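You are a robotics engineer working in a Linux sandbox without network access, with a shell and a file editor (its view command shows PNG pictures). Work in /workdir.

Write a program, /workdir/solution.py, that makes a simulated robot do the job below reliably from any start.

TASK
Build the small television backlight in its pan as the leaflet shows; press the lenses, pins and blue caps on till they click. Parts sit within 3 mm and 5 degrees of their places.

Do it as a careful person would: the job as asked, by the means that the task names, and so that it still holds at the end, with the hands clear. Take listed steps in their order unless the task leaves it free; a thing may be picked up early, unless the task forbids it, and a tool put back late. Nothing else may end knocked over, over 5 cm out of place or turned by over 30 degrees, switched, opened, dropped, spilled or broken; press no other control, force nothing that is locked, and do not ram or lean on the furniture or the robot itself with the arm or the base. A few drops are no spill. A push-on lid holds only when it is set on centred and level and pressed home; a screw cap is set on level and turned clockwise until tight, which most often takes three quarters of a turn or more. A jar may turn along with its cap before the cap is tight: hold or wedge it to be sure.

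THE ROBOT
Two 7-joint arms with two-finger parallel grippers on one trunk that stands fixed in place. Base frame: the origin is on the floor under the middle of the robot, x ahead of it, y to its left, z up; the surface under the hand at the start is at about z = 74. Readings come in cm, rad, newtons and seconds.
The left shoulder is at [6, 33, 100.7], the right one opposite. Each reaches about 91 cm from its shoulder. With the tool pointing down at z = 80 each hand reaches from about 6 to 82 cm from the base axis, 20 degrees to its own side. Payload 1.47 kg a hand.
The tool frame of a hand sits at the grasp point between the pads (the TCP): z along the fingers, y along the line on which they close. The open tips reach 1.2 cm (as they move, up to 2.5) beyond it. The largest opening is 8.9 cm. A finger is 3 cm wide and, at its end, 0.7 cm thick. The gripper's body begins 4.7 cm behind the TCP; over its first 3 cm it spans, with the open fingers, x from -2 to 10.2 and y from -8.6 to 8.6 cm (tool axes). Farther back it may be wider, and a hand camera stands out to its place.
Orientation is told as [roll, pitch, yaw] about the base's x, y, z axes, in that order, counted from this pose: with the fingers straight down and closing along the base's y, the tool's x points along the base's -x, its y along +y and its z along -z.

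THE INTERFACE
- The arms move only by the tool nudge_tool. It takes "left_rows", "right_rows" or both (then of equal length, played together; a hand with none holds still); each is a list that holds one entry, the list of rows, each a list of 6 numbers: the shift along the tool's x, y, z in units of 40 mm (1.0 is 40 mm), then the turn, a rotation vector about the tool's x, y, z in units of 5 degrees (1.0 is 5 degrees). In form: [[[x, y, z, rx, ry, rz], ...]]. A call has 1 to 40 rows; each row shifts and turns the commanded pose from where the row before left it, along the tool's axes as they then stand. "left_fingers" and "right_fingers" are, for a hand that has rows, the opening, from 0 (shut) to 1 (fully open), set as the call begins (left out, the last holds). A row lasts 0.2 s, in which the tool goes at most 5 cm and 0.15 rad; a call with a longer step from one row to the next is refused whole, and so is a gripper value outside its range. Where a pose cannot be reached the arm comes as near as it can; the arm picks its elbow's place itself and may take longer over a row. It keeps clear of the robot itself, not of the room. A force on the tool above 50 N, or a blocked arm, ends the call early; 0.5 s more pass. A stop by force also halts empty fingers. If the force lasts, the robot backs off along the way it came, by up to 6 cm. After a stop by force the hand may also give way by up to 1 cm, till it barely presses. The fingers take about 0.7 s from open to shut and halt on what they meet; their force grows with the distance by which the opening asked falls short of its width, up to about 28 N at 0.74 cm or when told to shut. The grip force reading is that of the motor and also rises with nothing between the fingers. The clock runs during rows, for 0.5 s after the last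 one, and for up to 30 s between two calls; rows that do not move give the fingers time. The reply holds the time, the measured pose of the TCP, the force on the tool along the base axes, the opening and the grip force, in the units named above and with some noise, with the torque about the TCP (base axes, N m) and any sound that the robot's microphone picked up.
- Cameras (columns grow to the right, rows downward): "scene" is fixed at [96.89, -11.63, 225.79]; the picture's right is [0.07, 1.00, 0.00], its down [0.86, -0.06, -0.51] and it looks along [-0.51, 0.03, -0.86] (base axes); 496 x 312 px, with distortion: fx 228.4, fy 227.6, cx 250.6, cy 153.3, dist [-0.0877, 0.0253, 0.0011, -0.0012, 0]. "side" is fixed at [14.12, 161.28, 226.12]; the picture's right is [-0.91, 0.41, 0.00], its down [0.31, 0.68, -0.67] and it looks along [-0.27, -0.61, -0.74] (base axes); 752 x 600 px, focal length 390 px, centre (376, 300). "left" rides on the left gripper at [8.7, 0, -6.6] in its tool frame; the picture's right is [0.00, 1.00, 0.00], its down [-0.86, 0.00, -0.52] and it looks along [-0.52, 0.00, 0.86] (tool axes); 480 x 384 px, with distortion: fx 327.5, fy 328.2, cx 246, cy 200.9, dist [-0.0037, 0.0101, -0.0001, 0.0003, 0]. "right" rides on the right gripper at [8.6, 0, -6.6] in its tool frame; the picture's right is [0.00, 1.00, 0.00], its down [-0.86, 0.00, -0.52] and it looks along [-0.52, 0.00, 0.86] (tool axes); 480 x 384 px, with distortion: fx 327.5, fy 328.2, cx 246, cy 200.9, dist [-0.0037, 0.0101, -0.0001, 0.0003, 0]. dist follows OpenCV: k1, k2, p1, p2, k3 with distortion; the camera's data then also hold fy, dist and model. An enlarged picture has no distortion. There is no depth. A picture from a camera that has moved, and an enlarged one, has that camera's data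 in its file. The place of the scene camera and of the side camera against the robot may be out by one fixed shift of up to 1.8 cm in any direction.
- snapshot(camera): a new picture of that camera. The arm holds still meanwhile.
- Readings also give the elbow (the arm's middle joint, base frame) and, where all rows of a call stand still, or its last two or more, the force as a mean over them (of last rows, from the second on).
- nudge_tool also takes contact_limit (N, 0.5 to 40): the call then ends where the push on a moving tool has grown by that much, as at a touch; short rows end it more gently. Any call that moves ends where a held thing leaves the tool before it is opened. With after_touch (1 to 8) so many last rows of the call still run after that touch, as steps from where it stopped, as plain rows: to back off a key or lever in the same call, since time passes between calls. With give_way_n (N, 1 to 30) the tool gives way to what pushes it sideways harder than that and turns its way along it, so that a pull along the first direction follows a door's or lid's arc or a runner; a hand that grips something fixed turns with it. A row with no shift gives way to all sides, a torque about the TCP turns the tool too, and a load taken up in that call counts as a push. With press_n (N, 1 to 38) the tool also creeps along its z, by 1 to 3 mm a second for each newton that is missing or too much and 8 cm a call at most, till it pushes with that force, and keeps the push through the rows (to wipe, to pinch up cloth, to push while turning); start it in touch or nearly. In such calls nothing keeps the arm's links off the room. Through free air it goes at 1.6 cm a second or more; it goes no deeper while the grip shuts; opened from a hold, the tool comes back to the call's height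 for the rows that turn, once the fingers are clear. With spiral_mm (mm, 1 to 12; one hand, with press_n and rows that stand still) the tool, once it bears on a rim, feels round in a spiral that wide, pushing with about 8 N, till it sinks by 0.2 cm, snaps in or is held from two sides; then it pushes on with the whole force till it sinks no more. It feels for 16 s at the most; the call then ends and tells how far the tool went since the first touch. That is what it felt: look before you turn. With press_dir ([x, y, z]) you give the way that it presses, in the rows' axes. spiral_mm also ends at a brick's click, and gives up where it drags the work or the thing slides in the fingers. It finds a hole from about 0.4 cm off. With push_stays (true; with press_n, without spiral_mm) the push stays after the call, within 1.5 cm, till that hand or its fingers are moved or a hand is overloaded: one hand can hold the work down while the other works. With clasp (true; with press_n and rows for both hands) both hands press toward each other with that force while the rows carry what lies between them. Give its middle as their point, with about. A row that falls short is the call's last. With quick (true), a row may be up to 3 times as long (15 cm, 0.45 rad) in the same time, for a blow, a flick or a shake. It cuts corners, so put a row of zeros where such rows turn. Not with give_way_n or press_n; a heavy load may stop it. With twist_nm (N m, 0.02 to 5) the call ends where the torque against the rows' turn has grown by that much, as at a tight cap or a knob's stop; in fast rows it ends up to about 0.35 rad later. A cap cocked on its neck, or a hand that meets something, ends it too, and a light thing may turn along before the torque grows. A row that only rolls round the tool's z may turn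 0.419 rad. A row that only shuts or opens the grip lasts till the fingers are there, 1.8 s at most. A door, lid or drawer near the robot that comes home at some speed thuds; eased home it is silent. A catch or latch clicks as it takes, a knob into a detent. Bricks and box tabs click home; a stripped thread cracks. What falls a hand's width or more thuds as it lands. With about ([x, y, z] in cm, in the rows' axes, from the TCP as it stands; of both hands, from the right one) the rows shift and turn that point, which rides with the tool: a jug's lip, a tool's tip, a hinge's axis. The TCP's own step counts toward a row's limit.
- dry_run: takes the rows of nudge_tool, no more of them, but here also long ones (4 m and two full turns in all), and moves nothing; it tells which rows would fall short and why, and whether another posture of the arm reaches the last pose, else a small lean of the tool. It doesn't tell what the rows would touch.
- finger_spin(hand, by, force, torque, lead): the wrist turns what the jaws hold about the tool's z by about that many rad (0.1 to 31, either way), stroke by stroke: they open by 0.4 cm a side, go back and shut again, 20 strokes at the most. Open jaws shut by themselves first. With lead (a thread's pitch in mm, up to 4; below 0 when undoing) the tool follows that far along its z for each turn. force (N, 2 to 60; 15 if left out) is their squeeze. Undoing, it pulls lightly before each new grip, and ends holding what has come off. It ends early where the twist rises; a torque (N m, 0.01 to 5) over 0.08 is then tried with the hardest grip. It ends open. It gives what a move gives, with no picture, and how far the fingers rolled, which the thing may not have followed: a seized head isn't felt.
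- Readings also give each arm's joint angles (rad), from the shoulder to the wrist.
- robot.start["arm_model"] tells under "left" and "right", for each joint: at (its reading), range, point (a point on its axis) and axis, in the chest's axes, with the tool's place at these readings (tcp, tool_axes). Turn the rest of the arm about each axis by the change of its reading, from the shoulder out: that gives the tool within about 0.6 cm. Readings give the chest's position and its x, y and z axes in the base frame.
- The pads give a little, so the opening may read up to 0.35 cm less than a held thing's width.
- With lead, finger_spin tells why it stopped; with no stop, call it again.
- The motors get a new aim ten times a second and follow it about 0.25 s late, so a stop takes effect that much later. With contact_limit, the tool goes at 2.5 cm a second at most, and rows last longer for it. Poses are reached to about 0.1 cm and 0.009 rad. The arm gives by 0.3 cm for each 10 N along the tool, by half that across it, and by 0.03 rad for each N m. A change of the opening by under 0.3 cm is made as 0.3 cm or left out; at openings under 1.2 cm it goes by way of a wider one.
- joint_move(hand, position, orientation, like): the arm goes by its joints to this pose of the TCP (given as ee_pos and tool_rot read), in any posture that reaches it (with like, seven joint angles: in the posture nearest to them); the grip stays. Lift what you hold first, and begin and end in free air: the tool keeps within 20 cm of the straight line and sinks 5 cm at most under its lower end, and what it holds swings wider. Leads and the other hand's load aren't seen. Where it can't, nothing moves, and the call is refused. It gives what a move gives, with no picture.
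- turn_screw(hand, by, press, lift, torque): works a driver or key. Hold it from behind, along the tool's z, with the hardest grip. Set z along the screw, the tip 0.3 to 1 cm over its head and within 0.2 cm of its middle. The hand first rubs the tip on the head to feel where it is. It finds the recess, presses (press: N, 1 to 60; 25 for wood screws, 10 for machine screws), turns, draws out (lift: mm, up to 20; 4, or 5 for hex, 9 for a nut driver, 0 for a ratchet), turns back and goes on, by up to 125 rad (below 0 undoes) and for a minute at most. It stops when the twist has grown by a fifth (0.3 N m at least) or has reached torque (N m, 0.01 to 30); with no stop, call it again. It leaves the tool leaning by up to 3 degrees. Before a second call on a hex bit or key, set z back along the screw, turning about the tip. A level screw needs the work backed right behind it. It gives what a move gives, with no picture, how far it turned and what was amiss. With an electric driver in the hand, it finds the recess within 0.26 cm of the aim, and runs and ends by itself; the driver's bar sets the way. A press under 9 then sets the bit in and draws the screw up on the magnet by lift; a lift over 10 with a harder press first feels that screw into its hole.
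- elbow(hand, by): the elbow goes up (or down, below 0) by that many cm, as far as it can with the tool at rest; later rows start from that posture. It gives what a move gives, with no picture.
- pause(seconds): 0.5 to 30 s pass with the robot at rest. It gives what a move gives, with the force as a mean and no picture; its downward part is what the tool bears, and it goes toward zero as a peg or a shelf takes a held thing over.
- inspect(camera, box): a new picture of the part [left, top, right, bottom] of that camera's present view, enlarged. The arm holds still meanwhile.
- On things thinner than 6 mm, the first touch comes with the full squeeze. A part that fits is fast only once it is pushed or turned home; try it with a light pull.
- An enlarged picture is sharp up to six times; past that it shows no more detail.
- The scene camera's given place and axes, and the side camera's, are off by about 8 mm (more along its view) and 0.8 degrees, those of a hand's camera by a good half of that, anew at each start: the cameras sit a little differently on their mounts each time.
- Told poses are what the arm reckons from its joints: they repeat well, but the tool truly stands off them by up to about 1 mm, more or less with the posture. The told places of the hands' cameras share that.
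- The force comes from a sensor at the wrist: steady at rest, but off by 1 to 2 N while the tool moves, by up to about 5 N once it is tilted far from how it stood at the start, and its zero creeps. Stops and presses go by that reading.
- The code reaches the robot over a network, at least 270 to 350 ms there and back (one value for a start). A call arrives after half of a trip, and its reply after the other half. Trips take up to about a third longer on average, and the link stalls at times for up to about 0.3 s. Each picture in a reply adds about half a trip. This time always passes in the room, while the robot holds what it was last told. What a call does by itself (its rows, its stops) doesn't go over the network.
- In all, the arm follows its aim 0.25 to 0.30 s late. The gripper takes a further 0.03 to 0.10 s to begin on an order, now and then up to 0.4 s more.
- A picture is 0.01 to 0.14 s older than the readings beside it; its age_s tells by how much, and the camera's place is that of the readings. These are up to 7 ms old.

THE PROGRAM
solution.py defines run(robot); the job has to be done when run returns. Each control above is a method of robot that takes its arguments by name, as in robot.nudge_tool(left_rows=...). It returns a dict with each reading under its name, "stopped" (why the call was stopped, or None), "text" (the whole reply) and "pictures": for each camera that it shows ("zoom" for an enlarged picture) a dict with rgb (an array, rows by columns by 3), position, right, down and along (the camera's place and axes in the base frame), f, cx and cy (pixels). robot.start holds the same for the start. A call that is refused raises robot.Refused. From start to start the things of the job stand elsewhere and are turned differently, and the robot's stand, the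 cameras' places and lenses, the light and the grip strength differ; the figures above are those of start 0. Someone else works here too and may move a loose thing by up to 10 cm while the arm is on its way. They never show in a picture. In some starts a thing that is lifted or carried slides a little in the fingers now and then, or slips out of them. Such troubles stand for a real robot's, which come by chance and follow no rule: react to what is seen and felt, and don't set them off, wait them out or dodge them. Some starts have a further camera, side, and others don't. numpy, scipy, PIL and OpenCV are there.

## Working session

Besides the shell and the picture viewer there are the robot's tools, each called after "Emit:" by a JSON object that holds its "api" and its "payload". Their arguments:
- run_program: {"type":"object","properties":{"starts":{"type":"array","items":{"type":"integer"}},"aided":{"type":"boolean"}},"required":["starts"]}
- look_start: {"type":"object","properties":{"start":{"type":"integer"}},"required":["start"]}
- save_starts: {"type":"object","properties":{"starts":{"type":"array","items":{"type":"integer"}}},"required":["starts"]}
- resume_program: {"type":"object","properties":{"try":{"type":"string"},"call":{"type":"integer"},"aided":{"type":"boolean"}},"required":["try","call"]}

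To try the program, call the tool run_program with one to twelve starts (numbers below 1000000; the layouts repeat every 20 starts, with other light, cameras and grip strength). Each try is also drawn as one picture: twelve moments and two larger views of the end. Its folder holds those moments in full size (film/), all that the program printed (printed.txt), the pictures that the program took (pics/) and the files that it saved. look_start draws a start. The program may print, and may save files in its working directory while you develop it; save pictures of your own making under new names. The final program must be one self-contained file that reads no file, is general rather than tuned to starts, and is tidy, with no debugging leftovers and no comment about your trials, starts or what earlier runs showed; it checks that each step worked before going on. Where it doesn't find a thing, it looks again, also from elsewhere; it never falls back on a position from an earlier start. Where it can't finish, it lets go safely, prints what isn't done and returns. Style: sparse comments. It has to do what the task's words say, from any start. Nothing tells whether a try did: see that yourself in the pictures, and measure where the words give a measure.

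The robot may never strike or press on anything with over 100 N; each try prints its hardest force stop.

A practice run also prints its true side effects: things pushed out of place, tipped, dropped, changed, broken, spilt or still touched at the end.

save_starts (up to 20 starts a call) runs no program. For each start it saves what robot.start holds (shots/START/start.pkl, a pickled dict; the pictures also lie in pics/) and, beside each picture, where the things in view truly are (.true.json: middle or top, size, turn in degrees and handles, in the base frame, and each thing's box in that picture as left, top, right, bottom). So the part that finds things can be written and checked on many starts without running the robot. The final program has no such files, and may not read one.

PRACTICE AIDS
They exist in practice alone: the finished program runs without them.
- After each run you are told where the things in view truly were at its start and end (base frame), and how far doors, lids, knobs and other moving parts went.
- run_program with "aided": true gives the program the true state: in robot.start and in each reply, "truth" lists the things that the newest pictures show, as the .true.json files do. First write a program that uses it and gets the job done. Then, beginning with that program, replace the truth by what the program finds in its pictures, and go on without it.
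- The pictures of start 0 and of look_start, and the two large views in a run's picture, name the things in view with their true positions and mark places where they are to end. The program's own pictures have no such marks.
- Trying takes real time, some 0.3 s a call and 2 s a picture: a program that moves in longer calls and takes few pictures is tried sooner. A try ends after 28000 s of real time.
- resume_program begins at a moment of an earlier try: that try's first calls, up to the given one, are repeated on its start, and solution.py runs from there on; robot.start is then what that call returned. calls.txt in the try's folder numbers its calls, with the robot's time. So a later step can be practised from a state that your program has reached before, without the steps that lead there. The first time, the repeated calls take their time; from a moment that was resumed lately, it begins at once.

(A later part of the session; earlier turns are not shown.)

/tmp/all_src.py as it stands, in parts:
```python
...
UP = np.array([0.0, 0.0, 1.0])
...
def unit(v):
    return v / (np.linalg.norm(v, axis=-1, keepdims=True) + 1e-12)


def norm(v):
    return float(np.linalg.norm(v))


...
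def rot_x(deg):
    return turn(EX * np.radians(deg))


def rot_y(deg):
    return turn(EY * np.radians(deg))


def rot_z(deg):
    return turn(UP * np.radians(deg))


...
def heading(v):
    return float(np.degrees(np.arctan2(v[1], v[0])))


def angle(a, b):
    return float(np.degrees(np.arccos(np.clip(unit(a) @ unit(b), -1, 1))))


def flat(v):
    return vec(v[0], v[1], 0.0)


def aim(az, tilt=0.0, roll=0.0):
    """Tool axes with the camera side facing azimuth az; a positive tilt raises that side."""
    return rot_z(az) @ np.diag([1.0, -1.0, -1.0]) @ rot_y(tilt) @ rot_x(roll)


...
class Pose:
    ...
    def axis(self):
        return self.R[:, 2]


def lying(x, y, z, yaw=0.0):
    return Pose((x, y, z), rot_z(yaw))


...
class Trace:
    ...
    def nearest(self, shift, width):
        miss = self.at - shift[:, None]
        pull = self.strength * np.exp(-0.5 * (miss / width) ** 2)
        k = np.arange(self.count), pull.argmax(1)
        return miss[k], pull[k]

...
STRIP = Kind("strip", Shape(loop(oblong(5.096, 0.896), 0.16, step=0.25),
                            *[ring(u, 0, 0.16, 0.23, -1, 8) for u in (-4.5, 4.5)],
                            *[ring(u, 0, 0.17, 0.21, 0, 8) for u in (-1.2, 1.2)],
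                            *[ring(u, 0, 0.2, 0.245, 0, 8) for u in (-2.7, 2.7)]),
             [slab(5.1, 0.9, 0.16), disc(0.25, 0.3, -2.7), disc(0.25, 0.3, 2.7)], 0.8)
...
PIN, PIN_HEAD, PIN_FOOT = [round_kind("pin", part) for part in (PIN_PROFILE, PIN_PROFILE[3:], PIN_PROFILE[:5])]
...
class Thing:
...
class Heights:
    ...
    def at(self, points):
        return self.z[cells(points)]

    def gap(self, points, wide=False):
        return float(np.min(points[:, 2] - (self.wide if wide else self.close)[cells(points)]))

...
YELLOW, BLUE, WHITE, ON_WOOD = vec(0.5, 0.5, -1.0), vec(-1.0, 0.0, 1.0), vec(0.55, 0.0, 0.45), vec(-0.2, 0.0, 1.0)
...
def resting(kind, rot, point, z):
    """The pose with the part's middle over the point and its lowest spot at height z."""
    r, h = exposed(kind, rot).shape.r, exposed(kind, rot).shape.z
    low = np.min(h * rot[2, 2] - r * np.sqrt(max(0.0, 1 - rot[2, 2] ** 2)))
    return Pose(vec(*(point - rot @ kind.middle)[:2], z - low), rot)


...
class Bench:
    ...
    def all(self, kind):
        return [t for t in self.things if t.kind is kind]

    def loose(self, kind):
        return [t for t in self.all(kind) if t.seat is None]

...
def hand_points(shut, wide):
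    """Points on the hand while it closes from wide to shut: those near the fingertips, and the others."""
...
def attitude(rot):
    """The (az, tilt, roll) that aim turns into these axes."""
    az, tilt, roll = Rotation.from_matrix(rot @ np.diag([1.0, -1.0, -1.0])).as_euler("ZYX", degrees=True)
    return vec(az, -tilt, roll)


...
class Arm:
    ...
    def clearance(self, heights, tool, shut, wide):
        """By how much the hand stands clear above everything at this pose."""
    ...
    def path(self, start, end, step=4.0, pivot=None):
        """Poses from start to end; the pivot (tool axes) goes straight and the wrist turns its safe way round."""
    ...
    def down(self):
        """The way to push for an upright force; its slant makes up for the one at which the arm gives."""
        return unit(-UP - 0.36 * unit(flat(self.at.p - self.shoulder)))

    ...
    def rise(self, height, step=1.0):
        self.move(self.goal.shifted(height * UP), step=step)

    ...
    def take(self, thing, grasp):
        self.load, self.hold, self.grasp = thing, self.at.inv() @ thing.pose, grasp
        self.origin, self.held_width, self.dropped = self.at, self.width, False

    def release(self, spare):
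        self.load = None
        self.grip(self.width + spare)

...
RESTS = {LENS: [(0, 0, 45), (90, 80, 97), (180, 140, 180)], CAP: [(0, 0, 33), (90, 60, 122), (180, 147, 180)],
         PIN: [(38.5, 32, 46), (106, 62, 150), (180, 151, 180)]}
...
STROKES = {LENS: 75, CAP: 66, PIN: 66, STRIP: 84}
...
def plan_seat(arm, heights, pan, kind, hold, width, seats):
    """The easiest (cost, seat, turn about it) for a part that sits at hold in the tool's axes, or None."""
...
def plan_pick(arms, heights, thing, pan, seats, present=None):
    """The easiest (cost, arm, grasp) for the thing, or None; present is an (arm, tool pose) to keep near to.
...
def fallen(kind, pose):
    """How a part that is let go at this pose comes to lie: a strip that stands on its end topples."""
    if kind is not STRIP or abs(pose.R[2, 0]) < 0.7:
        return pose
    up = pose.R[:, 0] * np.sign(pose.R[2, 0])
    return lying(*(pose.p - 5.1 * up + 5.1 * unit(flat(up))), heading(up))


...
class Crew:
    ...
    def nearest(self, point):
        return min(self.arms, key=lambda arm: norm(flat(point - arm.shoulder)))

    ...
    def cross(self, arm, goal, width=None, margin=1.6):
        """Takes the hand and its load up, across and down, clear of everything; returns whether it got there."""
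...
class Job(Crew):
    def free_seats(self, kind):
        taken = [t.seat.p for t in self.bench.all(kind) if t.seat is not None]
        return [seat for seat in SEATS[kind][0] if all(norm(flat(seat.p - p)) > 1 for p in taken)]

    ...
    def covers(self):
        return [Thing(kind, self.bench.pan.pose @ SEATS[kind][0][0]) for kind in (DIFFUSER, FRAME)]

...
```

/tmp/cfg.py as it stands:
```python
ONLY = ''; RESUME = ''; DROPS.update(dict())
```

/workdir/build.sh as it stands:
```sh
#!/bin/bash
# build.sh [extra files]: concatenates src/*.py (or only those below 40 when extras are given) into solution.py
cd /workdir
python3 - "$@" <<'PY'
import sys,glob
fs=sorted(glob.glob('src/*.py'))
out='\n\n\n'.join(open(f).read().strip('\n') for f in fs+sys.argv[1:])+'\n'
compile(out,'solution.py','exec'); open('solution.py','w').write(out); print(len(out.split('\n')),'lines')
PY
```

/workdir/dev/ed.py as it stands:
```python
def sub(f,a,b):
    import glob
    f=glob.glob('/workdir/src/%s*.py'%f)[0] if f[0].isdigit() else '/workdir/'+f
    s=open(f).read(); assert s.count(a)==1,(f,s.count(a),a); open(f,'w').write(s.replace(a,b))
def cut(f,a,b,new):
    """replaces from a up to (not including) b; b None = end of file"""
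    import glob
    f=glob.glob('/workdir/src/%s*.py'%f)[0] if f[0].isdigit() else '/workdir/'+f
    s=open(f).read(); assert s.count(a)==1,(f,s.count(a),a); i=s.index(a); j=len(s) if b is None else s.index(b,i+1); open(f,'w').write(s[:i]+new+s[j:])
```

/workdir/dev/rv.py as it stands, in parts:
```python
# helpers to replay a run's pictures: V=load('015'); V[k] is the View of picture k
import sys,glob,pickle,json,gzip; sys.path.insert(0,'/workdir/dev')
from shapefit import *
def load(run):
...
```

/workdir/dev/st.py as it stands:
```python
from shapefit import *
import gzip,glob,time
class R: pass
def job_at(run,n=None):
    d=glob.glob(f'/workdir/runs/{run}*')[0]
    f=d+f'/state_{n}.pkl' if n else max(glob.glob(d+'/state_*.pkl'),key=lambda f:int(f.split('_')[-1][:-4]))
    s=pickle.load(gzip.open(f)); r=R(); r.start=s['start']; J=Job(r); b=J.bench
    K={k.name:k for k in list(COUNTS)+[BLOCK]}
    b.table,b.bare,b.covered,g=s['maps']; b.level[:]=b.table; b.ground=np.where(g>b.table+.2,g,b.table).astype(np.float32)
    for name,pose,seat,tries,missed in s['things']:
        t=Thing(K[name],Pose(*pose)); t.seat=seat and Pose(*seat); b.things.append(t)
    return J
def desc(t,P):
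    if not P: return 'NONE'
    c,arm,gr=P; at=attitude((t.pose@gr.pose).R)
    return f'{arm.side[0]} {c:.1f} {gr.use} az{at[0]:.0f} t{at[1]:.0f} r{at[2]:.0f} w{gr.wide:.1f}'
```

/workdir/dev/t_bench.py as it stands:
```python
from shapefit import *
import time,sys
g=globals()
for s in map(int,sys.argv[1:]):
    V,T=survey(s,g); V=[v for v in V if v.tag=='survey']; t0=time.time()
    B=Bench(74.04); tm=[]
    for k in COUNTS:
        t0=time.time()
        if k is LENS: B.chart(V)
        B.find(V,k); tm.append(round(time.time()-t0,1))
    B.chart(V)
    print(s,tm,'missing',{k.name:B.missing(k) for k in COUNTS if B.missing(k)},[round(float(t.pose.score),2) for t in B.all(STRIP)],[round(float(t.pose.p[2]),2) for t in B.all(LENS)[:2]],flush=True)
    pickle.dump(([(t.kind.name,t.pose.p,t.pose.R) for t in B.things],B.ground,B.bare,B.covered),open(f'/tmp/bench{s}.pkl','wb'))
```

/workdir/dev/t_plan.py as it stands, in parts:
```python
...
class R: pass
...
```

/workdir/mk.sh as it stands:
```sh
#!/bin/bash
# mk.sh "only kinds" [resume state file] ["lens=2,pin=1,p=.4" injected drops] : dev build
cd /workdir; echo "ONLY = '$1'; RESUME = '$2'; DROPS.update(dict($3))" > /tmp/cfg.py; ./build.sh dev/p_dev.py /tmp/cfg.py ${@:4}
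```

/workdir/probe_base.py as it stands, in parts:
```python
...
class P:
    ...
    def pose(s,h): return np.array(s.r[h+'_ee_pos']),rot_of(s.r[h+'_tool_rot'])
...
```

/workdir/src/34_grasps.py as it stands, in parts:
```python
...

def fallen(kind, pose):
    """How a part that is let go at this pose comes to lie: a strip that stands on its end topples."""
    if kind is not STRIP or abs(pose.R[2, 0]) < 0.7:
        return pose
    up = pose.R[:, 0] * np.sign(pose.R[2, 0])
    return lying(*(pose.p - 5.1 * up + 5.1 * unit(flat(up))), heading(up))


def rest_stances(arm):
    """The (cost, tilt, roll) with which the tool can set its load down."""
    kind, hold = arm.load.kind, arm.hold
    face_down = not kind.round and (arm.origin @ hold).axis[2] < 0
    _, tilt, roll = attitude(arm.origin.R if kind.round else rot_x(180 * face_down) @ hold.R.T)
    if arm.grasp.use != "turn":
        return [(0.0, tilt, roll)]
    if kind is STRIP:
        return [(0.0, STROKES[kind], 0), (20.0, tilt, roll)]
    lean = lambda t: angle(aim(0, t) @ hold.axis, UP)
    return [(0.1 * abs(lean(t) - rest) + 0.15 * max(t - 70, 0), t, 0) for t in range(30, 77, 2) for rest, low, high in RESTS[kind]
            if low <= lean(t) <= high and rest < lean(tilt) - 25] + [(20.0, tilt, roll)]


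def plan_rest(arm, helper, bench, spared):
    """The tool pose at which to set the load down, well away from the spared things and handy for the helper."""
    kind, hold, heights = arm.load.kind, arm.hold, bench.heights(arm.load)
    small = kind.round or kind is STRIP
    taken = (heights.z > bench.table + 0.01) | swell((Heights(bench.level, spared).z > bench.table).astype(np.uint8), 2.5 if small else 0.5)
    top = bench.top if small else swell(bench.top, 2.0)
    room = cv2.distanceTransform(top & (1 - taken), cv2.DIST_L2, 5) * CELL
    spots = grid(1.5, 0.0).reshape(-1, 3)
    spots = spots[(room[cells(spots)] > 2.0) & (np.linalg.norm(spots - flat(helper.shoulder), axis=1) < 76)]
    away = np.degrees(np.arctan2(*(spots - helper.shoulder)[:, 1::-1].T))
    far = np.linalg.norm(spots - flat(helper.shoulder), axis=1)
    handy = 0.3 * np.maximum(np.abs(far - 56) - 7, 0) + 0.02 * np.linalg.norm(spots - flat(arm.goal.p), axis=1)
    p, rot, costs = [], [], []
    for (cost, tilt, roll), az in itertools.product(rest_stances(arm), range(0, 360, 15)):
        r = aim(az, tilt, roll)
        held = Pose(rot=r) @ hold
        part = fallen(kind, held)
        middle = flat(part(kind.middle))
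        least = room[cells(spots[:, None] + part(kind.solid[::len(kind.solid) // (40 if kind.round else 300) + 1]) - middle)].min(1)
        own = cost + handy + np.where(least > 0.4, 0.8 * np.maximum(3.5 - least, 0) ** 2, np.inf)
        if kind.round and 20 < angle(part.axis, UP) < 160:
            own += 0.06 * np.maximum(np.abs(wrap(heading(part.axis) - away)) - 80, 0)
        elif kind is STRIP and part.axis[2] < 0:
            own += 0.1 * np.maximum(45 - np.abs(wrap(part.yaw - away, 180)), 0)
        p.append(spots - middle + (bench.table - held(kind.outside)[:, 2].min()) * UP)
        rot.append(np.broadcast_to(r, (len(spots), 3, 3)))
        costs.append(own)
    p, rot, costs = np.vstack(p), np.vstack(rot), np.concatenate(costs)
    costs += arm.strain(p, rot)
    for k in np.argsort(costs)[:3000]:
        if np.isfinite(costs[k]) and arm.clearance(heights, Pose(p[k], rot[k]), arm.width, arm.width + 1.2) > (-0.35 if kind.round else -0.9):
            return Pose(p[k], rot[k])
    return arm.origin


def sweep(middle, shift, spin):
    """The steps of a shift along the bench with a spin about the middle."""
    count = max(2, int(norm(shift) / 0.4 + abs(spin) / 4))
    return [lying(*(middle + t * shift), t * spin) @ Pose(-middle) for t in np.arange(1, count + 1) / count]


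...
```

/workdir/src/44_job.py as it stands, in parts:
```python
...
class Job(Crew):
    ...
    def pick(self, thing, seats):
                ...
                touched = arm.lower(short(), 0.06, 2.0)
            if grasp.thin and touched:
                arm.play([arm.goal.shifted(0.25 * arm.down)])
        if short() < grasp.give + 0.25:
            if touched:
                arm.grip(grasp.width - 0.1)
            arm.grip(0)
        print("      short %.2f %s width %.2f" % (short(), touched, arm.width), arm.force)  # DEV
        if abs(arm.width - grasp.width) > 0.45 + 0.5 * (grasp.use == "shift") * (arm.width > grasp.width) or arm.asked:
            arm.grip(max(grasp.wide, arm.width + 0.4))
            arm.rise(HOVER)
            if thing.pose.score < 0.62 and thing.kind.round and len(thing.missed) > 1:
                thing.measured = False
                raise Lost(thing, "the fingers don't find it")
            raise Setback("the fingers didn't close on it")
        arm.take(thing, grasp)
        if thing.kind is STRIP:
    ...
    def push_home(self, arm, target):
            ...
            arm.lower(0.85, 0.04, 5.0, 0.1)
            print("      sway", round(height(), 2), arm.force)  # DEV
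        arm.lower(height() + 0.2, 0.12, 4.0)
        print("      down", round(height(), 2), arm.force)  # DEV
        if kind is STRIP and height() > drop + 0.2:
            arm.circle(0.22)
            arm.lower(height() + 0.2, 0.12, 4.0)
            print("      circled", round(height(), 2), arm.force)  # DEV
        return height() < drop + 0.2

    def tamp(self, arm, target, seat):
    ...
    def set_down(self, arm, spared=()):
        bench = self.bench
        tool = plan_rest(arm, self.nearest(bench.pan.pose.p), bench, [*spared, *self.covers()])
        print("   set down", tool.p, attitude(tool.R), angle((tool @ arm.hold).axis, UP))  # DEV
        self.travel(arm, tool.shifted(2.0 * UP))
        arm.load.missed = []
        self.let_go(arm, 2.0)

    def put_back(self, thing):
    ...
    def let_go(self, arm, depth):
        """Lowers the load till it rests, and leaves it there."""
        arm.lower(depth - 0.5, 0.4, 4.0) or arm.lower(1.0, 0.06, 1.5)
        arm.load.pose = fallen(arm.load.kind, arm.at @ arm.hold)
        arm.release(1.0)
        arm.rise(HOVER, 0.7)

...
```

View /workdir/out/m.png

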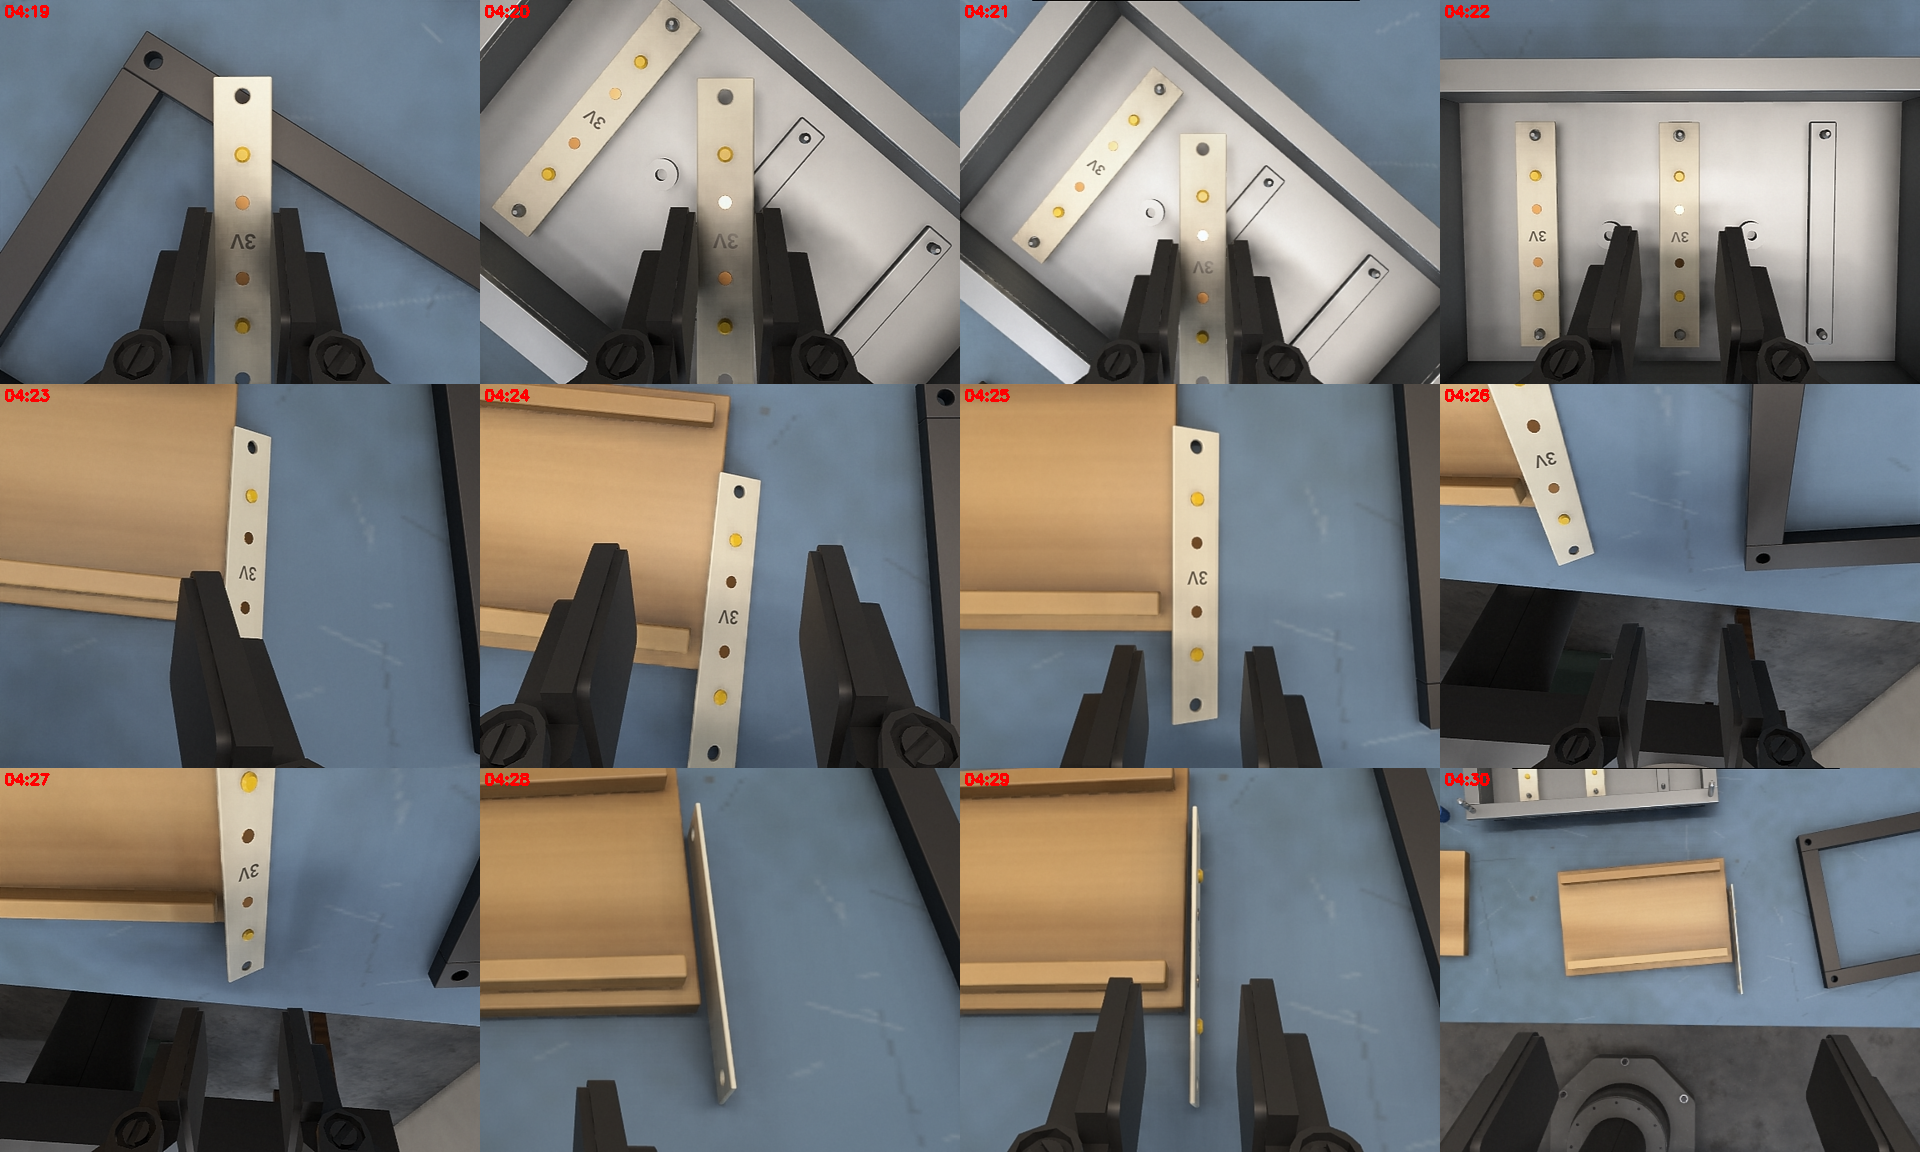

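```bash
cd /workdir/dev && cat > /tmp/e2.py <<'EOF'
import sys; sys.path.insert(0,'/workdir/dev')
from ed import *
cut('34','def fallen(kind, pose):','def plan_rest','''def fallen(kind, pose):
    """How a part that is let go at this pose comes to lie: a strip that stands on its end or edge topples."""
    for rest, low, high in RESTS.get(kind, ()):
        if low <= angle(pose.axis, UP) <= high:
            return resting(kind, rot_z(heading(pose.axis)) @ rot_y(rest), pose(kind.middle), pose(kind.outside)[:, 2].min())
    for k, half in enumerate((5.1, 0.9) if kind is STRIP else ()):
        if abs(pose.R[2, k]) > 0.7:
            up = pose.R[:, k] * np.sign(pose.R[2, k])
            return lying(*(pose.p - half * up + half * unit(flat(up))), heading(up) - 90 * k)
    return pose


def stood_up(pose, tool):
    """The pose of a slanting strip once the fingers have raised it on its edge."""
    across = tool.R[:, 1] * np.sign(tool.R[:, 1] @ pose.axis)
    along = unit(pose.R[:, 0] - across * (across @ pose.R[:, 0]))
    low = pose(STRIP.hull)[:, 2].min() + 5.1 * abs(along[2])
    middle = pose.p - across * (across @ (pose.p - tool.p))
    return Pose((*middle[:2], low + 0.9), np.c_[along, np.cross(across, along), across])


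def rest_stances(arm):
    """The (cost, tilt, roll) with which the tool can set its load down."""
    kind, hold = arm.load.kind, arm.hold
    ways = [] if kind.round else [rot_x(lean) @ hold.R.T for lean in (0, 180, 57, -57)]
    _, tilt, roll = attitude(next((rot for rot in ways if rot[2, 2] < -0.45), arm.origin.R))
    if arm.grasp.use != "turn":
        return [(0.0, tilt, roll)]
    if kind is STRIP:
        return [(0.0, STROKES[kind], 0), (20.0, tilt, roll)]
    lean = lambda t: angle(aim(0, t) @ hold.axis, UP)
    return [(0.1 * abs(lean(t) - rest) + 0.15 * max(t - 70, 0), t, 0) for t in range(30, 77, 2) for rest, low, high in RESTS[kind]
            if low <= lean(t) <= high and rest < lean(tilt) - 25] + [(20.0, tilt, roll)]


''')
sub('34','''def plan_rest(arm, helper, bench, spared):
    """The tool pose at which to set the load down, well away from the spared things and handy for the helper."""
    kind, hold, heights = arm.load.kind, arm.hold, bench.heights(arm.load)
''','''def rest_poses(arm, helper, bench, heights, spared):
    """Many (cost, tool pose) at which to set the load down, away from the spared things and handy for the helper."""
    kind, hold = arm.load.kind, arm.hold
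''')
sub('34','''    p, rot, costs = [], [], []
''','''    handy += sum(6 * np.exp(-np.linalg.norm(spots - flat(stop), axis=1) / 3) for stop in arm.load.stops)
    p, rot, costs = [], [], []
''')
cut('34','''    for k in np.argsort(costs)[:3000]:''','def sweep','''    return ((costs[k], Pose(p[k], rot[k])) for k in np.argsort(costs)[:6000])


def plan_rest(arms, arm, bench, seats, spared):
    """The tool pose at which to set the load down so that it is the easiest to take again."""
    kind, heights, pan = arm.load.kind, bench.heights(arm.load), bench.pan.pose
    helper = min(arms, key=lambda a: norm(pan.p - a.shoulder))
    best, tried = (np.inf, arm.origin), []
    for cost, tool in rest_poses(arm, helper, bench, heights, spared):
        if cost + 3 >= best[0] or len(tried) == 6:
            break
        there = Thing(kind, fallen(kind, tool @ arm.hold))
        novel = all(norm(there.middle - p) > 4 for p in tried)
        if novel and arm.clearance(heights, tool, arm.width, arm.width + 1.2) > (-0.35 if kind.round else -0.9):
            tried.append(there.middle)
            plan = plan_pick(arms, heights, there, pan, seats)
            cost += plan[0] if plan else 60
            best = (cost, tool) if cost < best[0] else best
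    return best[1]


''')
sub('44','''        tool = plan_rest(arm, self.nearest(bench.pan.pose.p), bench, [*spared, *self.covers()])
''','''        tool = plan_rest(self.arms, arm, bench, self.free_seats(arm.load.kind), [*spared, *self.covers()])
''')
sub('44','''        arm.load.missed = []
''','''        arm.load.missed = []
        arm.load.stops.append((tool @ arm.hold).p)
''')
sub('44','''        return height() < drop + 0.2
''','''        return height() < max(drop + 0.2, entry / 2)
''')
sub('44','''        if abs(arm.width - grasp.width) > 0.45 +''','''        if thing.kind is STRIP and not arm.asked and 0.08 < arm.width < 0.5:
            thing.pose, grasp.width, grasp.use = stood_up(thing.pose, arm.at), arm.width, "shift"
        if abs(arm.width - grasp.width) > 0.45 +''')
sub('44','''        arm.release(1.0)
''','''        arm.release(1.0 if arm.width > 0.3 else 1.6)
''')
EOF
python3 /tmp/e2.py && cd /workdir && ./mk.sh "" && cd dev && grep -v "(pic" ../runs/031_start111/printed.txt | grep -E "pick pin|set down|checkpoint|^pin" | tail -32 | cut -c1-150; cat t_plan.py
```

```text
2622 lines
## checkpoint 411 t 806 done 10
   pick pin right fit 3.5 [ 62.9 -57.   77.1] [-90.  -0.   0.]
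## checkpoint 432 t 865 done 11
   pick pin right shift 18.6 [ 49.4 -57.   77. ] [-46.  15.  -0.]
   set down [ 45.04 -63.91  77.  ] [-45.    15.18  -0.52] 106.40679312845019
## checkpoint 450 t 908 done 11
   pick pin right shift 18.2 [ 44.9 -64.1  77. ] [-53.  15.  -0.]
   set down [ 44.97 -63.77  77.06] [-45.    15.01  -0.17] 103.77885319164801
## checkpoint 465 t 938 done 11
   pick pin right shift 19.7 [ 44.9 -64.   76.9] [-57.  15.  -0.]
   set down [ 45.   -63.83  77.08] [-45.    15.07  -0.11] 102.79087651069223
## checkpoint 482 t 972 done 11
   pick pin right shift 19.6 [ 44.9 -64.1  76.9] [-55.  15.  -0.]
   set down [ 44.98 -63.88  76.98] [-45.    14.9   -0.34] 106.08245488236403
## checkpoint 499 t 1006 done 11
   pick pin right shift 18.1 [ 44.9 -64.   76.9] [-51.  15.  -0.]
   set down [ 44.9  -63.82  76.88] [-45.    15.07  -0.29] 105.88486837242434
## checkpoint 515 t 1035 done 11
   pick pin right shift 18.2 [ 44.9 -64.   77. ] [-51.  15.  -0.]
   set down [ 44.97 -63.91  76.97] [-45.    15.18   0.17] 106.09572028898636
## checkpoint 530 t 1066 done 11
   pick pin right shift 18.1 [ 44.9 -64.   76.9] [-51.  15.  -0.]
   set down [ 44.83 -63.64  76.66] [-45.   14.9   0.4] 101.51303942834595
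## checkpoint 545 t 1093 done 11
   pick pin right shift 19.1 [ 44.8 -63.8  76.9] [-57.  15.  -0.]
   set down [ 44.94 -63.87  76.78] [-45.    15.13   0.29] 106.18427019599875
## checkpoint 562 t 1126 done 11
   pick pin right shift 18.2 [ 44.8 -64.1  77. ] [-50.  15.   0.]
   set down [ 45.02 -63.97  76.95] [-45.   14.9   0. ] 108.00705084288893
## checkpoint 577 t 1154 done 11
   pick pin right shift 18.2 [ 45.  -64.   76.9] [-51.  15.   0.]
   set down [ 44.97 -63.93  77.04] [-45.    15.01   0.  ] 105.99999999996713
from shapefit import *
import time,sys
g=globals()
class R: pass
def mkjob(s):
    r=R(); r.start=pickle.load(open(f'/workdir/shots/{s%20}/start.pkl','rb')); J=Job(r)
    if s<40: th,gr,bare,tr=pickle.load(open(f'/tmp/bench{s}.pkl','rb'))
    else:
        import gzip,glob
        f=min(glob.glob(f'/workdir/runs/*_start{s}/state_*.pkl'),key=lambda f:int(f.split('_')[-1][:-4])); st=pickle.load(gzip.open(f))
        th=[(t[0],*t[1]) for t in st['things']]; tb,bare,tr,gr=st['maps']; gr=np.where(gr>tb+.2,gr.astype(np.float32),74.04).astype(np.float32)
    K={k.name:k for k in list(COUNTS)+[BLOCK]}
    B=J.bench=Bench(74.04); B.things=[Thing(K[n],Pose(p,R_)) for n,p,R_ in th]; B.ground,B.bare,B.covered=gr,bare,tr
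    for t in B.things:
        k,P=t.kind,t.pose; lean=angle(P.axis,UP)
        if k in (STRIP,FRAME,REFLECTOR) and lean<4 and P.p[2]<74.4: t.pose=lying(*P.p[:2],74.04,P.yaw)
        if k in (CAP,PIN):
            l=0 if k is CAP and (lean<20 or lean>160) else 90 if k is CAP else 106
            t.pose=resting(k,rot_z(heading(P.axis))@rot_y(l),t.middle,74.04)
    return J
def desc(t,P):
    c,arm,gr=P; at=attitude((t.pose@gr.pose).R)
    return f'{arm.side[0]} {c:.1f} {gr.use} az{at[0]:.0f} t{at[1]:.0f} r{at[2]:.0f}'
if __name__=='__main__':
  for s in map(int,sys.argv[1:]):
    J=mkjob(s); B=J.bench; t0=time.time(); print('==',s,end='')
    for kind in STEPS:
        seats=list(SEATS[kind][0]); out=''
        if kind is DIFFUSER:
            for cap in B.loose(CAP):
                later = Heights(B.ground, [t for t in B.things if t is not cap and t.kind not in (DIFFUSER, FRAME)] + J.covers())
                beyond = np.abs(B.pan.pose.inv()(cap.middle)[:2]) - (11.3, 7.3)
                if beyond.max() < 2.5 or not J.plan(cap, [], heights=later):
                    P=J.plan(cap,[]); out+=f' [early cap @{cap.pose.p[:2].round()} {desc(cap,P) if P else "NONE"}]'; B.things.remove(cap)
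        for t in sorted(B.loose(kind),key=lambda t:-t.pose.p[2]):
            P=J.plan(t,seats); seat=seats[0]; where=f'@{t.pose.p[0]:.0f},{t.pose.p[1]:.0f} lean{angle(t.pose.axis,UP):.0f}'
            if P:
                c,arm,gr=P
                S=plan_seat(arm,B.heights(t),B.pan.pose,kind,gr.pose.inv(),gr.width,seats) if gr.use=='fit' else None
                if S: seat=S[1]
                if c>(6 if kind is not PIN else 20): out+=f' [{desc(t,P)}{"" if S or gr.use!="fit" else "!"} {where}]'
            else:
                out+=f' [NONE {where}'
                for _ in range(3):
                    t1=time.time(); D=(kind is STRIP or kind.round) and plan_drag(J.arms,B,t,seats)
                    for o in J.neighbours(t) if not D or D[0]>40 else ():
                        if J.plan(t, seats, heights=B.heights(t, o)) and J.plan(o, []):
                            c,arm,gr=J.plan(o,[]); arm.at=arm.goal=o.pose@gr.pose; arm.width=gr.width; arm.take(o,gr)
                            T=plan_rest(arm,J.nearest(B.pan.pose.p),B,[t,*J.covers()]); Q=T@arm.hold
                            out+=f' move {o.kind.name} {o.pose.p[:2].round()} y{o.pose.yaw:.0f} -> {Q.p[:2].round()} y{Q.yaw:.0f}'; o.pose=Q; break
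                    else:
                        if D:
                            t.pose=D[1][-1]@t.pose; out+=f' drag c{D[0]:.0f} {t.pose.p[:2].round(1)} spin{D[1][-1].yaw:.0f} {attitude(D[3].R).round()} {time.time()-t1:.0f}s'
                            if kind is STRIP: t.pose=lying(*t.pose.p[:2],np.percentile(B.heights(t).at(t.pose(STRIP.underside)),70),t.pose.yaw)
                    if J.plan(t,seats): break
                P=J.plan(t,seats); out+=f' then {desc(t,P) if P else None}]'
            seats.remove(seat); t.seat=seat; t.pose=B.pan.pose@seat
        if out: print('\n   ',kind.name,out,end='')
    print('  ',round(time.time()-t0,1),flush=True)
```

```bash
cd /workdir/dev && cat > t_rest.py <<'EOF'
from st import *
J=job_at('031_start111',432); b=J.bench
t=b.loose(PIN)[0]; t.pose=resting(PIN,rot_z(heading(t.pose.axis))@rot_y(106),t.middle,74.)
seats=J.free_seats(PIN)
for n in range(3):
    P=J.plan(t,seats); print(desc(t,P),t.middle.round(1))
    c,arm,gr=P
    if gr.use=='fit': break
    arm.at=arm.goal=t.pose@gr.pose; arm.width=gr.width; arm.take(t,gr); t0=time.time()
    T=plan_rest(J.arms,arm,b,seats,J.covers()); print(T.p.round(1),attitude(T.R).round(),round(time.time()-t0,1))
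    t.pose=fallen(PIN,T@arm.hold); t.stops.append(t.middle); arm.load=None
J=job_at('031_start104',84); b=J.bench
t=b.loose(STRIP)[0]; seats=J.free_seats(STRIP)
P=J.plan(t,seats); print(desc(t,P),t.middle.round(1),t.pose.axis.round(2))
c,arm,gr=P; arm.at=arm.goal=t.pose@gr.pose; arm.width=.18; t.pose=stood_up(t.pose,arm.at); gr.use='shift'; arm.take(t,gr); print(t.pose.p.round(2),t.pose.R.round(2))
print(plan_seat(arm,b.heights(t),b.pan.pose,STRIP,arm.hold,arm.width,seats),rest_stances(arm)); t0=time.time()
T=plan_rest(J.arms,arm,b,seats,J.covers()); print(T.p.round(1),attitude(T.R).round(),round(time.time()-t0,1),(T@arm.hold).axis.round(2),(T@arm.hold).p, arm.clearance(b.heights(t),T,.2,1.8))
t.pose=fallen(STRIP,T@arm.hold); print(t.pose.p,t.pose.yaw,desc(t,J.plan(t,seats)))
EOF
OMP_NUM_THREADS=1 python3 t_rest.py; sed -i 's/T=plan_rest(arm,J.nearest(B.pan.pose.p),B,\[t,\*J.covers()\])/T=plan_rest(J.arms,arm,B,[],[t,*J.covers()])/' t_plan.py; (OMP_NUM_THREADS=1 timeout 500 python3 t_bench.py 20 21 22 23 24 25 26 27 28 29 > /tmp/tb1.txt 2>&1 &  OMP_NUM_THREADS=1 timeout 500 python3 t_bench.py 30 31 32 33 34 35 36 37 38 39 > /tmp/tb2.txt 2>&1; wait); cat /tmp/tb1.txt /tmp/tb2.txt
```

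```text
r 18.1 shift az-30 t15 r0 w2.4 [ 49.7 -56.6  74.5]
[ 61.4 -55.   77. ] [-15.  15.   0.] 0.2
r 9.8 turn az-15 t-0 r0 w1.8 [ 61.5 -55.   74.5]
[ 43.7 -66.2  76.9] [30. 68.  0.] 0.9
r 2.7 fit az30 t-8 r-0 w1.8 [ 45.  -65.5  74.9]
l 20.6 shift az5 t28 r2 w2.7 [ 52.7 -24.2  74.6] [ 0.06 -0.49  0.87]
[ 52.72 -24.15  74.95] [[ 1.    0.01  0.09]
 [ 0.09 -0.02 -1.  ]
 [-0.01  1.   -0.02]]
None [(0.0, np.float64(23.991151822548645), np.float64(-36.59399030038552))]
[ 48.6 -24.6  76.8] [ 5. 28.  2.] 0.3 [ 0.09 -1.   -0.02] [ 52.72  -24.149  74.952] -0.15032843497530735
[ 53.15  -24.912  74.052] -150.64224529938292 NONE
20 [2.2, 2.0, 1.7, 1.7, 1.7, 1.5, 4.2, 0.8, 8.0, 1.7] missing {} [0.97, 0.81, 0.38] [75.36, 75.3]
21 [2.3, 2.0, 1.7, 1.9, 1.8, 1.9, 4.0, 0.7, 8.9, 1.7] missing {} [0.94, 0.8, 0.78] [75.35, 75.36]
22 [1.9, 1.8, 1.4, 1.7, 1.9, 1.4, 3.8, 0.8, 8.2, 0.9] missing {'pin': 1, 'cap': 1} [0.93, 0.88, 0.88] [75.29, 75.26]
23 [1.8, 1.7, 1.5, 1.9, 1.7, 1.4, 10.6, 0.7, 9.6, 2.6] missing {} [0.93, 0.92, 0.63] [75.32, 75.35]
24 [2.3, 1.8, 1.5, 1.6, 1.5, 1.7, 3.6, 0.9, 8.4, 1.8] missing {} [0.92, 0.89, 0.8] [75.37, 75.3]
25 [1.9, 1.7, 1.4, 1.7, 1.6, 1.5, 3.9, 0.7, 7.2, 2.2] missing {} [0.94, 0.91, 0.71] [75.36, 75.33]
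26 [2.0, 2.0, 1.6, 1.8, 1.6, 1.7, 3.8, 0.7, 7.8, 3.5] missing {} [0.97, 0.95, 0.94] [75.33, 75.36]
27 [2.0, 1.8, 1.4, 1.6, 1.8, 1.5, 3.8, 1.0, 7.7, 1.8] missing {'cap': 1} [0.9, 0.89, 0.84] [75.46, 75.49]
28 [2.0, 2.0, 1.6, 1.6, 1.8, 1.6, 4.5, 0.8, 8.7, 1.8] missing {} [0.88, 0.86, 0.77] [75.34, 75.3]
29 [1.9, 1.8, 1.4, 1.8, 1.5, 1.6, 5.9, 0.8, 8.9, 1.3] missing {} [0.95, 0.94, 0.86] [75.29, 75.29]
30 [1.8, 1.7, 1.4, 1.7, 1.4, 1.4, 3.6, 0.8, 7.3, 1.7] missing {'cap': 1} [0.93, 0.92, 0.9] [75.33, 75.34]
31 [2.4, 1.8, 1.5, 1.8, 1.5, 1.6, 4.9, 0.7, 8.4, 1.9] missing {} [0.91, 0.8, 0.67] [75.27, 75.36]
32 [2.1, 1.8, 1.3, 1.7, 1.6, 1.3, 5.1, 0.9, 8.1, 2.5] missing {} [0.92, 0.9, 0.89] [75.29, 75.31]
33 [2.0, 1.8, 1.7, 1.6, 1.7, 1.5, 4.2, 0.8, 8.1, 1.8] missing {'pin': 1, 'cap': 1} [0.95, 0.92, 0.89] [75.46, 75.38]
34 [1.9, 1.8, 1.6, 1.7, 1.8, 1.2, 3.9, 0.7, 10.5, 2.2] missing {} [0.91, 0.9, 0.88] [75.27, 75.47]
35 [2.1, 2.0, 1.5, 1.3, 1.7, 1.5, 3.9, 0.7, 8.6, 2.0] missing {} [0.94, 0.94, 0.91] [75.4, 75.4]
36 [2.1, 2.0, 1.7, 1.8, 1.9, 1.7, 4.9, 0.7, 7.6, 2.2] missing {} [0.95, 0.82, 0.55] [75.34, 75.28]
37 [2.0, 1.9, 1.6, 1.7, 1.7, 1.8, 3.8, 0.8, 9.0, 2.2] missing {} [0.91, 0.83, 0.5] [75.33, 75.28]
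38 [2.3, 2.0, 1.6, 1.9, 1.7, 1.7, 4.8, 0.9, 8.9, 1.8] missing {} [0.96, 0.78, 0.67] [75.32, 75.29]
39 [2.0, 1.9, 1.6, 1.8, 1.3, 1.8, 4.0, 0.8, 4.2, 3.0] missing {'cap': 1} [0.95, 0.92, 0.81] [75.49, 75.41]
```

```bash
cd /workdir/dev && cat >> t_rest.py <<'EOF'
H=b.heights(t)
for n,(c,T) in enumerate(rest_poses(arm,J.arms[0],b,H,J.covers())):
    if n>5: break
    near,far=hand_points(.2,1.4)
    print(round(c,1),T.p.round(1),attitude(T.R).round(),H.gap(T(near)),H.gap(T(far),True),arm.clearance(H,T,.2,1.4),(T@arm.hold).axis.round(2))
EOF
OMP_NUM_THREADS=1 python3 t_rest.py | tail -7
```

```text
[ 53.15  -24.912  74.052] -150.64224529938292 NONE
1.2 [48.4 -1.8 76.3] [ 15.  24. -37.] -0.9609358858091639 0.24159741403371982 -0.9609358858091639 [-0.03 -0.84  0.54]
1.4 [57.4 37.6 76.3] [ 30.  24. -37.] -0.9609358858091639 0.24159741403371982 -0.9609358858091639 [ 0.19 -0.82  0.54]
1.4 [55.9 37.6 76.3] [ 30.  24. -37.] -0.9609358858091639 0.24159741403371982 -0.9609358858091639 [ 0.19 -0.82  0.54]
1.4 [63.4 37.2 76.3] [ 15.  24. -37.] -0.9609358858091639 0.24159741403371982 -0.9609358858091639 [-0.03 -0.84  0.54]
1.4 [61.9 37.2 76.3] [ 15.  24. -37.] -0.9609358858091639 0.24159741403371982 -0.9609358858091639 [-0.03 -0.84  0.54]
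1.4 [60.4 37.2 76.3] [ 15.  24. -37.] -0.9609358858091639 0.24159741403371982 -0.9609358858091639 [-0.03 -0.84  0.54]
```

```bash
cd /workdir/dev && cat > /tmp/e3.py <<'EOF'
import sys; sys.path.insert(0,'/workdir/dev')
from ed import *
sub('34','''        p.append(spots - middle + (bench.table - held(kind.outside)[:, 2].min()) * UP)
''','''        low = min(held(kind.outside)[:, 2].min(), np.min(fingers @ r[2]) + 0.5)
        p.append(spots - middle + (bench.table - low) * UP)
''')
sub('34','''    kind, hold = arm.load.kind, arm.hold
    small =''','''    kind, hold, fingers = arm.load.kind, arm.hold, hand_points(*[round(arm.width, 1)] * 2)[0]
    small =''')
sub('34','''(-0.35 if kind.round else -0.9)''','''(-0.35 if kind.round else -1.0)''')
sub('44','''        arm.release(1.0 if arm.width > 0.3 else 1.6)
''','''        slant = abs(arm.at.R[2, 1])
        if slant > 0.35:
            arm.rise(0.7 * slant)
        arm.release(1.0 + 0.6 * (slant > 0.35))
''')
EOF
python3 /tmp/e3.py && cd /workdir && ./mk.sh "" && cd dev && OMP_NUM_THREADS=1 python3 t_rest.py | tail -9 | head -4; rm -rf /tmp/src_032; cp -r ../src /tmp/src_032
```

```text
2626 lines
None [(0.0, np.float64(23.991151822548645), np.float64(-36.59399030038552))]
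[48.4 -1.8 76.4] [ 15.  24. -37.] 0.3 [-0.03 -0.84  0.54] [52.487 -2.91  74.866] -0.960315711751889
[52.5   -2.5   74.112] -1.7989785051475735 r 1.8 fit az-2 t22 r-0 w2.7
1.2 [48.4 -1.8 76.4] [ 15.  24. -37.] -0.8493492186003095 0.35318408124257417 -0.8493492186003095 [-0.03 -0.84  0.54]
```

Emit:
{"api": "run_program", "payload": {"starts": [112,113,114,115,116,117,118,119,123,124,129], "aided": true}}

```text
start 112: the program ran to its end; ended at 1032 s after 521 calls; force stops 0; side effects: none; picture: runs/032_start112/film.png
truly, at the start (base frame, cm): small backlight pan middle [70.1, -11.0, 76.3], turned -90.0 degrees; short light strip middle [56.4, -26.4, 74.2], turned 118.0 degrees; short light strip middle [57.2, -0.2, 75.4], turned -166.0 degrees; short light strip middle [52.6, -8.1, 75.5], turned -42.0 degrees; small white reflector middle [86.1, 22.2, 74.9], turned 177.0 degrees; small diffuser middle [76.2, -38.3, 76.1], turned -86.0 degrees; black panel frame middle [55.6, -44.5, 74.4], turned 81.0 degrees; round lens middle [53.6, 24.5, 75.8], turned -90.0 degrees; round lens middle [53.6, 20.5, 75.8], turned -90.0 degrees; round lens middle [53.6, 16.5, 75.8], turned -90.0 degrees; round lens middle [58.6, 24.5, 75.8], turned -90.0 degrees; round lens middle [58.6, 20.5, 75.8], turned -90.0 degrees; round lens middle [58.6, 16.5, 75.8], turned -90.0 degrees; support pin middle [72.6, 9.0, 74.5], turned -83.0 degrees; support pin middle [46.9, 16.2, 74.5], turned -162.0 degrees; blue push cap middle [47.5, 13.2, 74.6], turned -52.0 degrees
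truly, at the end (base frame, cm): small backlight pan middle [70.0, -11.0, 76.3], turned -90.0 degrees; short light strip middle [70.0, -11.0, 74.9], turned -90.0 degrees; small white reflector middle [69.9, -10.9, 75.7], turned 90.0 degrees; small diffuser middle [69.9, -11.0, 76.9], turned 90.0 degrees; black panel frame middle [69.9, -11.0, 77.4], turned -90.0 degrees; blue push cap middle [76.5, -21.6, 78.5], turned -75.0 degrees; blue push cap middle [63.3, -21.5, 78.5], turned -150.0 degrees; silver tuner middle [56.6, -63.1, 74.8], turned -90.0 degrees; white tray middle [64.6, 57.5, 75.2], turned -90.0 degrees; black loudspeaker middle [65.6, -62.5, 74.9], turned -92.0 degrees; orange lens pack middle [74.6, -62.5, 75.0], turned -95.0 degrees; white spares box inner wall middle [67.1, -73.7, 74.1], turned to 0.0 degrees (shut 90.0, open 0.0); white spares box right front ear middle [56.0, -79.1, 74.1], turned to -0.0 degrees (shut 90.0, open 0.0); white spares box wall top middle [67.1, -76.4, 74.1], turned to -0.0 degrees (shut 90.0, open 0.0); white spares box front wall middle [67.1, -79.2, 74.1], turned to -0.0 degrees (shut 90.0, open 0.0); plate rest middle [76.2, -38.3, 75.0], turned -86.0 degrees
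truly, parts that move: white spares box right front ear turns from 90 (shut) to 0 (open) degrees: -0 at the start, -0 to -0 on the way, -0 at the end; white spares box inner wall turns from 90 (shut) to 0 (open) degrees: 0 at the start, 0 to 0 on the way, 0 at the end; white spares box front wall turns from 90 (shut) to 0 (open) degrees: -0 at the start, -0 to -0 on the way, -0 at the end; white spares box left front ear turns from 90 (shut) to 0 (open) degrees: -0 at the start, -0 to -0 on the way, -0 at the end; white spares box wall top turns from 90 (shut) to 0 (open) degrees: -0 at the start, -0 to -0 on the way, -0 at the end
                                                                                                                                                                                                                                                                                                                                                                                                                                                                                                                                                                                                                                                                                                                                                                                                                                                                                                                                                                                                                                                                                                                                                                                                                                                                                                                                                                                                                                                                                                                                                                                                                                                                                                                                                                                                                               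                                                                                                                                                                                                                                                                                                                                                                                                                                                                                                                                                                                                                                                                                                                                                              END {}

start 113: the program ran to its end; ended at 305 s after 140 calls; force stops 0; side effects: none; picture: runs/032_start113/film.png
truly, at the start (base frame, cm): small backlight pan middle [74.8, -17.7, 76.3], turned -93.0 degrees; short light strip middle [52.2, 12.9, 74.2], turned -179.0 degrees; short light strip middle [59.8, -19.1, 75.0], turned 176.0 degrees; short light strip middle [63.9, -40.0, 75.1], turned -132.0 degrees; small white reflector middle [78.8, 17.4, 74.9], turned -91.0 degrees; small diffuser middle [80.2, -45.4, 76.1], turned -94.0 degrees; black panel frame middle [61.9, -50.5, 74.4], turned 90.0 degrees; round lens middle [58.6, 19.5, 75.8], turned -90.0 degrees; round lens middle [58.6, 15.5, 75.8], turned -90.0 degrees; round lens middle [58.6, 11.5, 75.8], turned -90.0 degrees; round lens middle [63.6, 19.5, 75.8], turned -90.0 degrees; round lens middle [63.6, 15.5, 75.8], turned -90.0 degrees; round lens middle [63.6, 11.5, 75.8], turned -90.0 degrees; support pin middle [72.3, 22.2, 74.5], turned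 33.0 degrees; support pin middle [69.3, 15.4, 74.5], turned 110.0 degrees; blue push cap middle [63.4, -27.3, 74.6], turned -155.0 degrees
truly, at the end (base frame, cm): small backlight pan middle [74.7, -17.6, 76.3], turned -92.0 degrees; short light strip middle [75.0, -11.1, 74.9], turned 87.0 degrees; short light strip middle [66.1, -19.5, 74.2], turned 172.0 degrees; short light strip middle [74.7, -17.6, 74.9], turned -92.0 degrees; small white reflector middle [78.8, 17.4, 74.9], turned -91.0 degrees; small diffuser middle [80.2, -45.4, 76.1], turned -94.0 degrees; black panel frame middle [61.9, -50.5, 74.4], turned 90.0 degrees; round lens middle [58.6, 19.5, 75.8], turned -90.0 degrees; round lens middle [58.6, 15.5, 75.8], turned -90.0 degrees; round lens middle [58.6, 11.5, 75.8], turned -90.0 degrees; round lens middle [63.6, 15.5, 75.8], turned -90.0 degrees; round lens middle [63.6, 11.5, 75.8], turned -90.0 degrees; support pin middle [72.3, 22.2, 74.5], turned 33.0 degrees; support pin middle [69.3, 15.4, 74.5], turned 110.0 degrees; blue push cap middle [63.4, -27.3, 74.6], turned -155.0 degrees; blue push cap middle [65.9, -1.3, 75.4], turned 175.0 degrees
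                                                                                                                                                                                                                                                                                                                                                                                                                                                                                                                                                                                                                                                                                                                                                                                                                                                                                                                                                                                                                                                                                                                                                                                                                                                                                                                                                                                                                                                                                                                                                                                                                                                                                                                                                                                                                                                                                                                                                                                                                                                                                                                                                                                                                                                                                                                                                                                                                                                                                                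         END {'strip': 1, 'lens': 6, 'reflector': 1, 'pin': 2, 'diffuser': 1, 'frame': 1, 'cap': 4}

start 114: the program ran to its end; ended at 1397 s after 694 calls; force stops 0; side effects: none; picture: runs/032_start114/film.png
truly, at the start (base frame, cm): small backlight pan middle [69.1, -17.8, 76.3], turned -92.0 degrees; short light strip middle [55.4, -38.8, 74.6], turned -85.0 degrees; short light strip middle [51.6, -34.9, 74.8], turned 66.0 degrees; short light strip middle [51.3, -51.8, 75.1], turned 52.0 degrees; small white reflector middle [80.5, 11.0, 74.9], turned 90.0 degrees; small diffuser middle [74.6, -44.5, 76.1], turned -90.0 degrees; black panel frame middle [56.5, -46.8, 74.4], turned -76.0 degrees; round lens middle [57.4, 18.9, 75.8], turned -88.0 degrees; round lens middle [57.6, 14.9, 75.8], turned -88.0 degrees; round lens middle [57.7, 10.9, 75.8], turned -88.0 degrees; round lens middle [62.4, 19.1, 75.8], turned -88.0 degrees; round lens middle [62.5, 15.1, 75.8], turned -88.0 degrees; round lens middle [62.7, 11.1, 75.8], turned -88.0 degrees; support pin middle [50.3, 19.3, 74.5], turned -42.0 degrees; support pin middle [53.4, 8.3, 74.5], turned 176.0 degrees; blue push cap middle [53.1, -1.4, 74.6], turned 3.0 degrees
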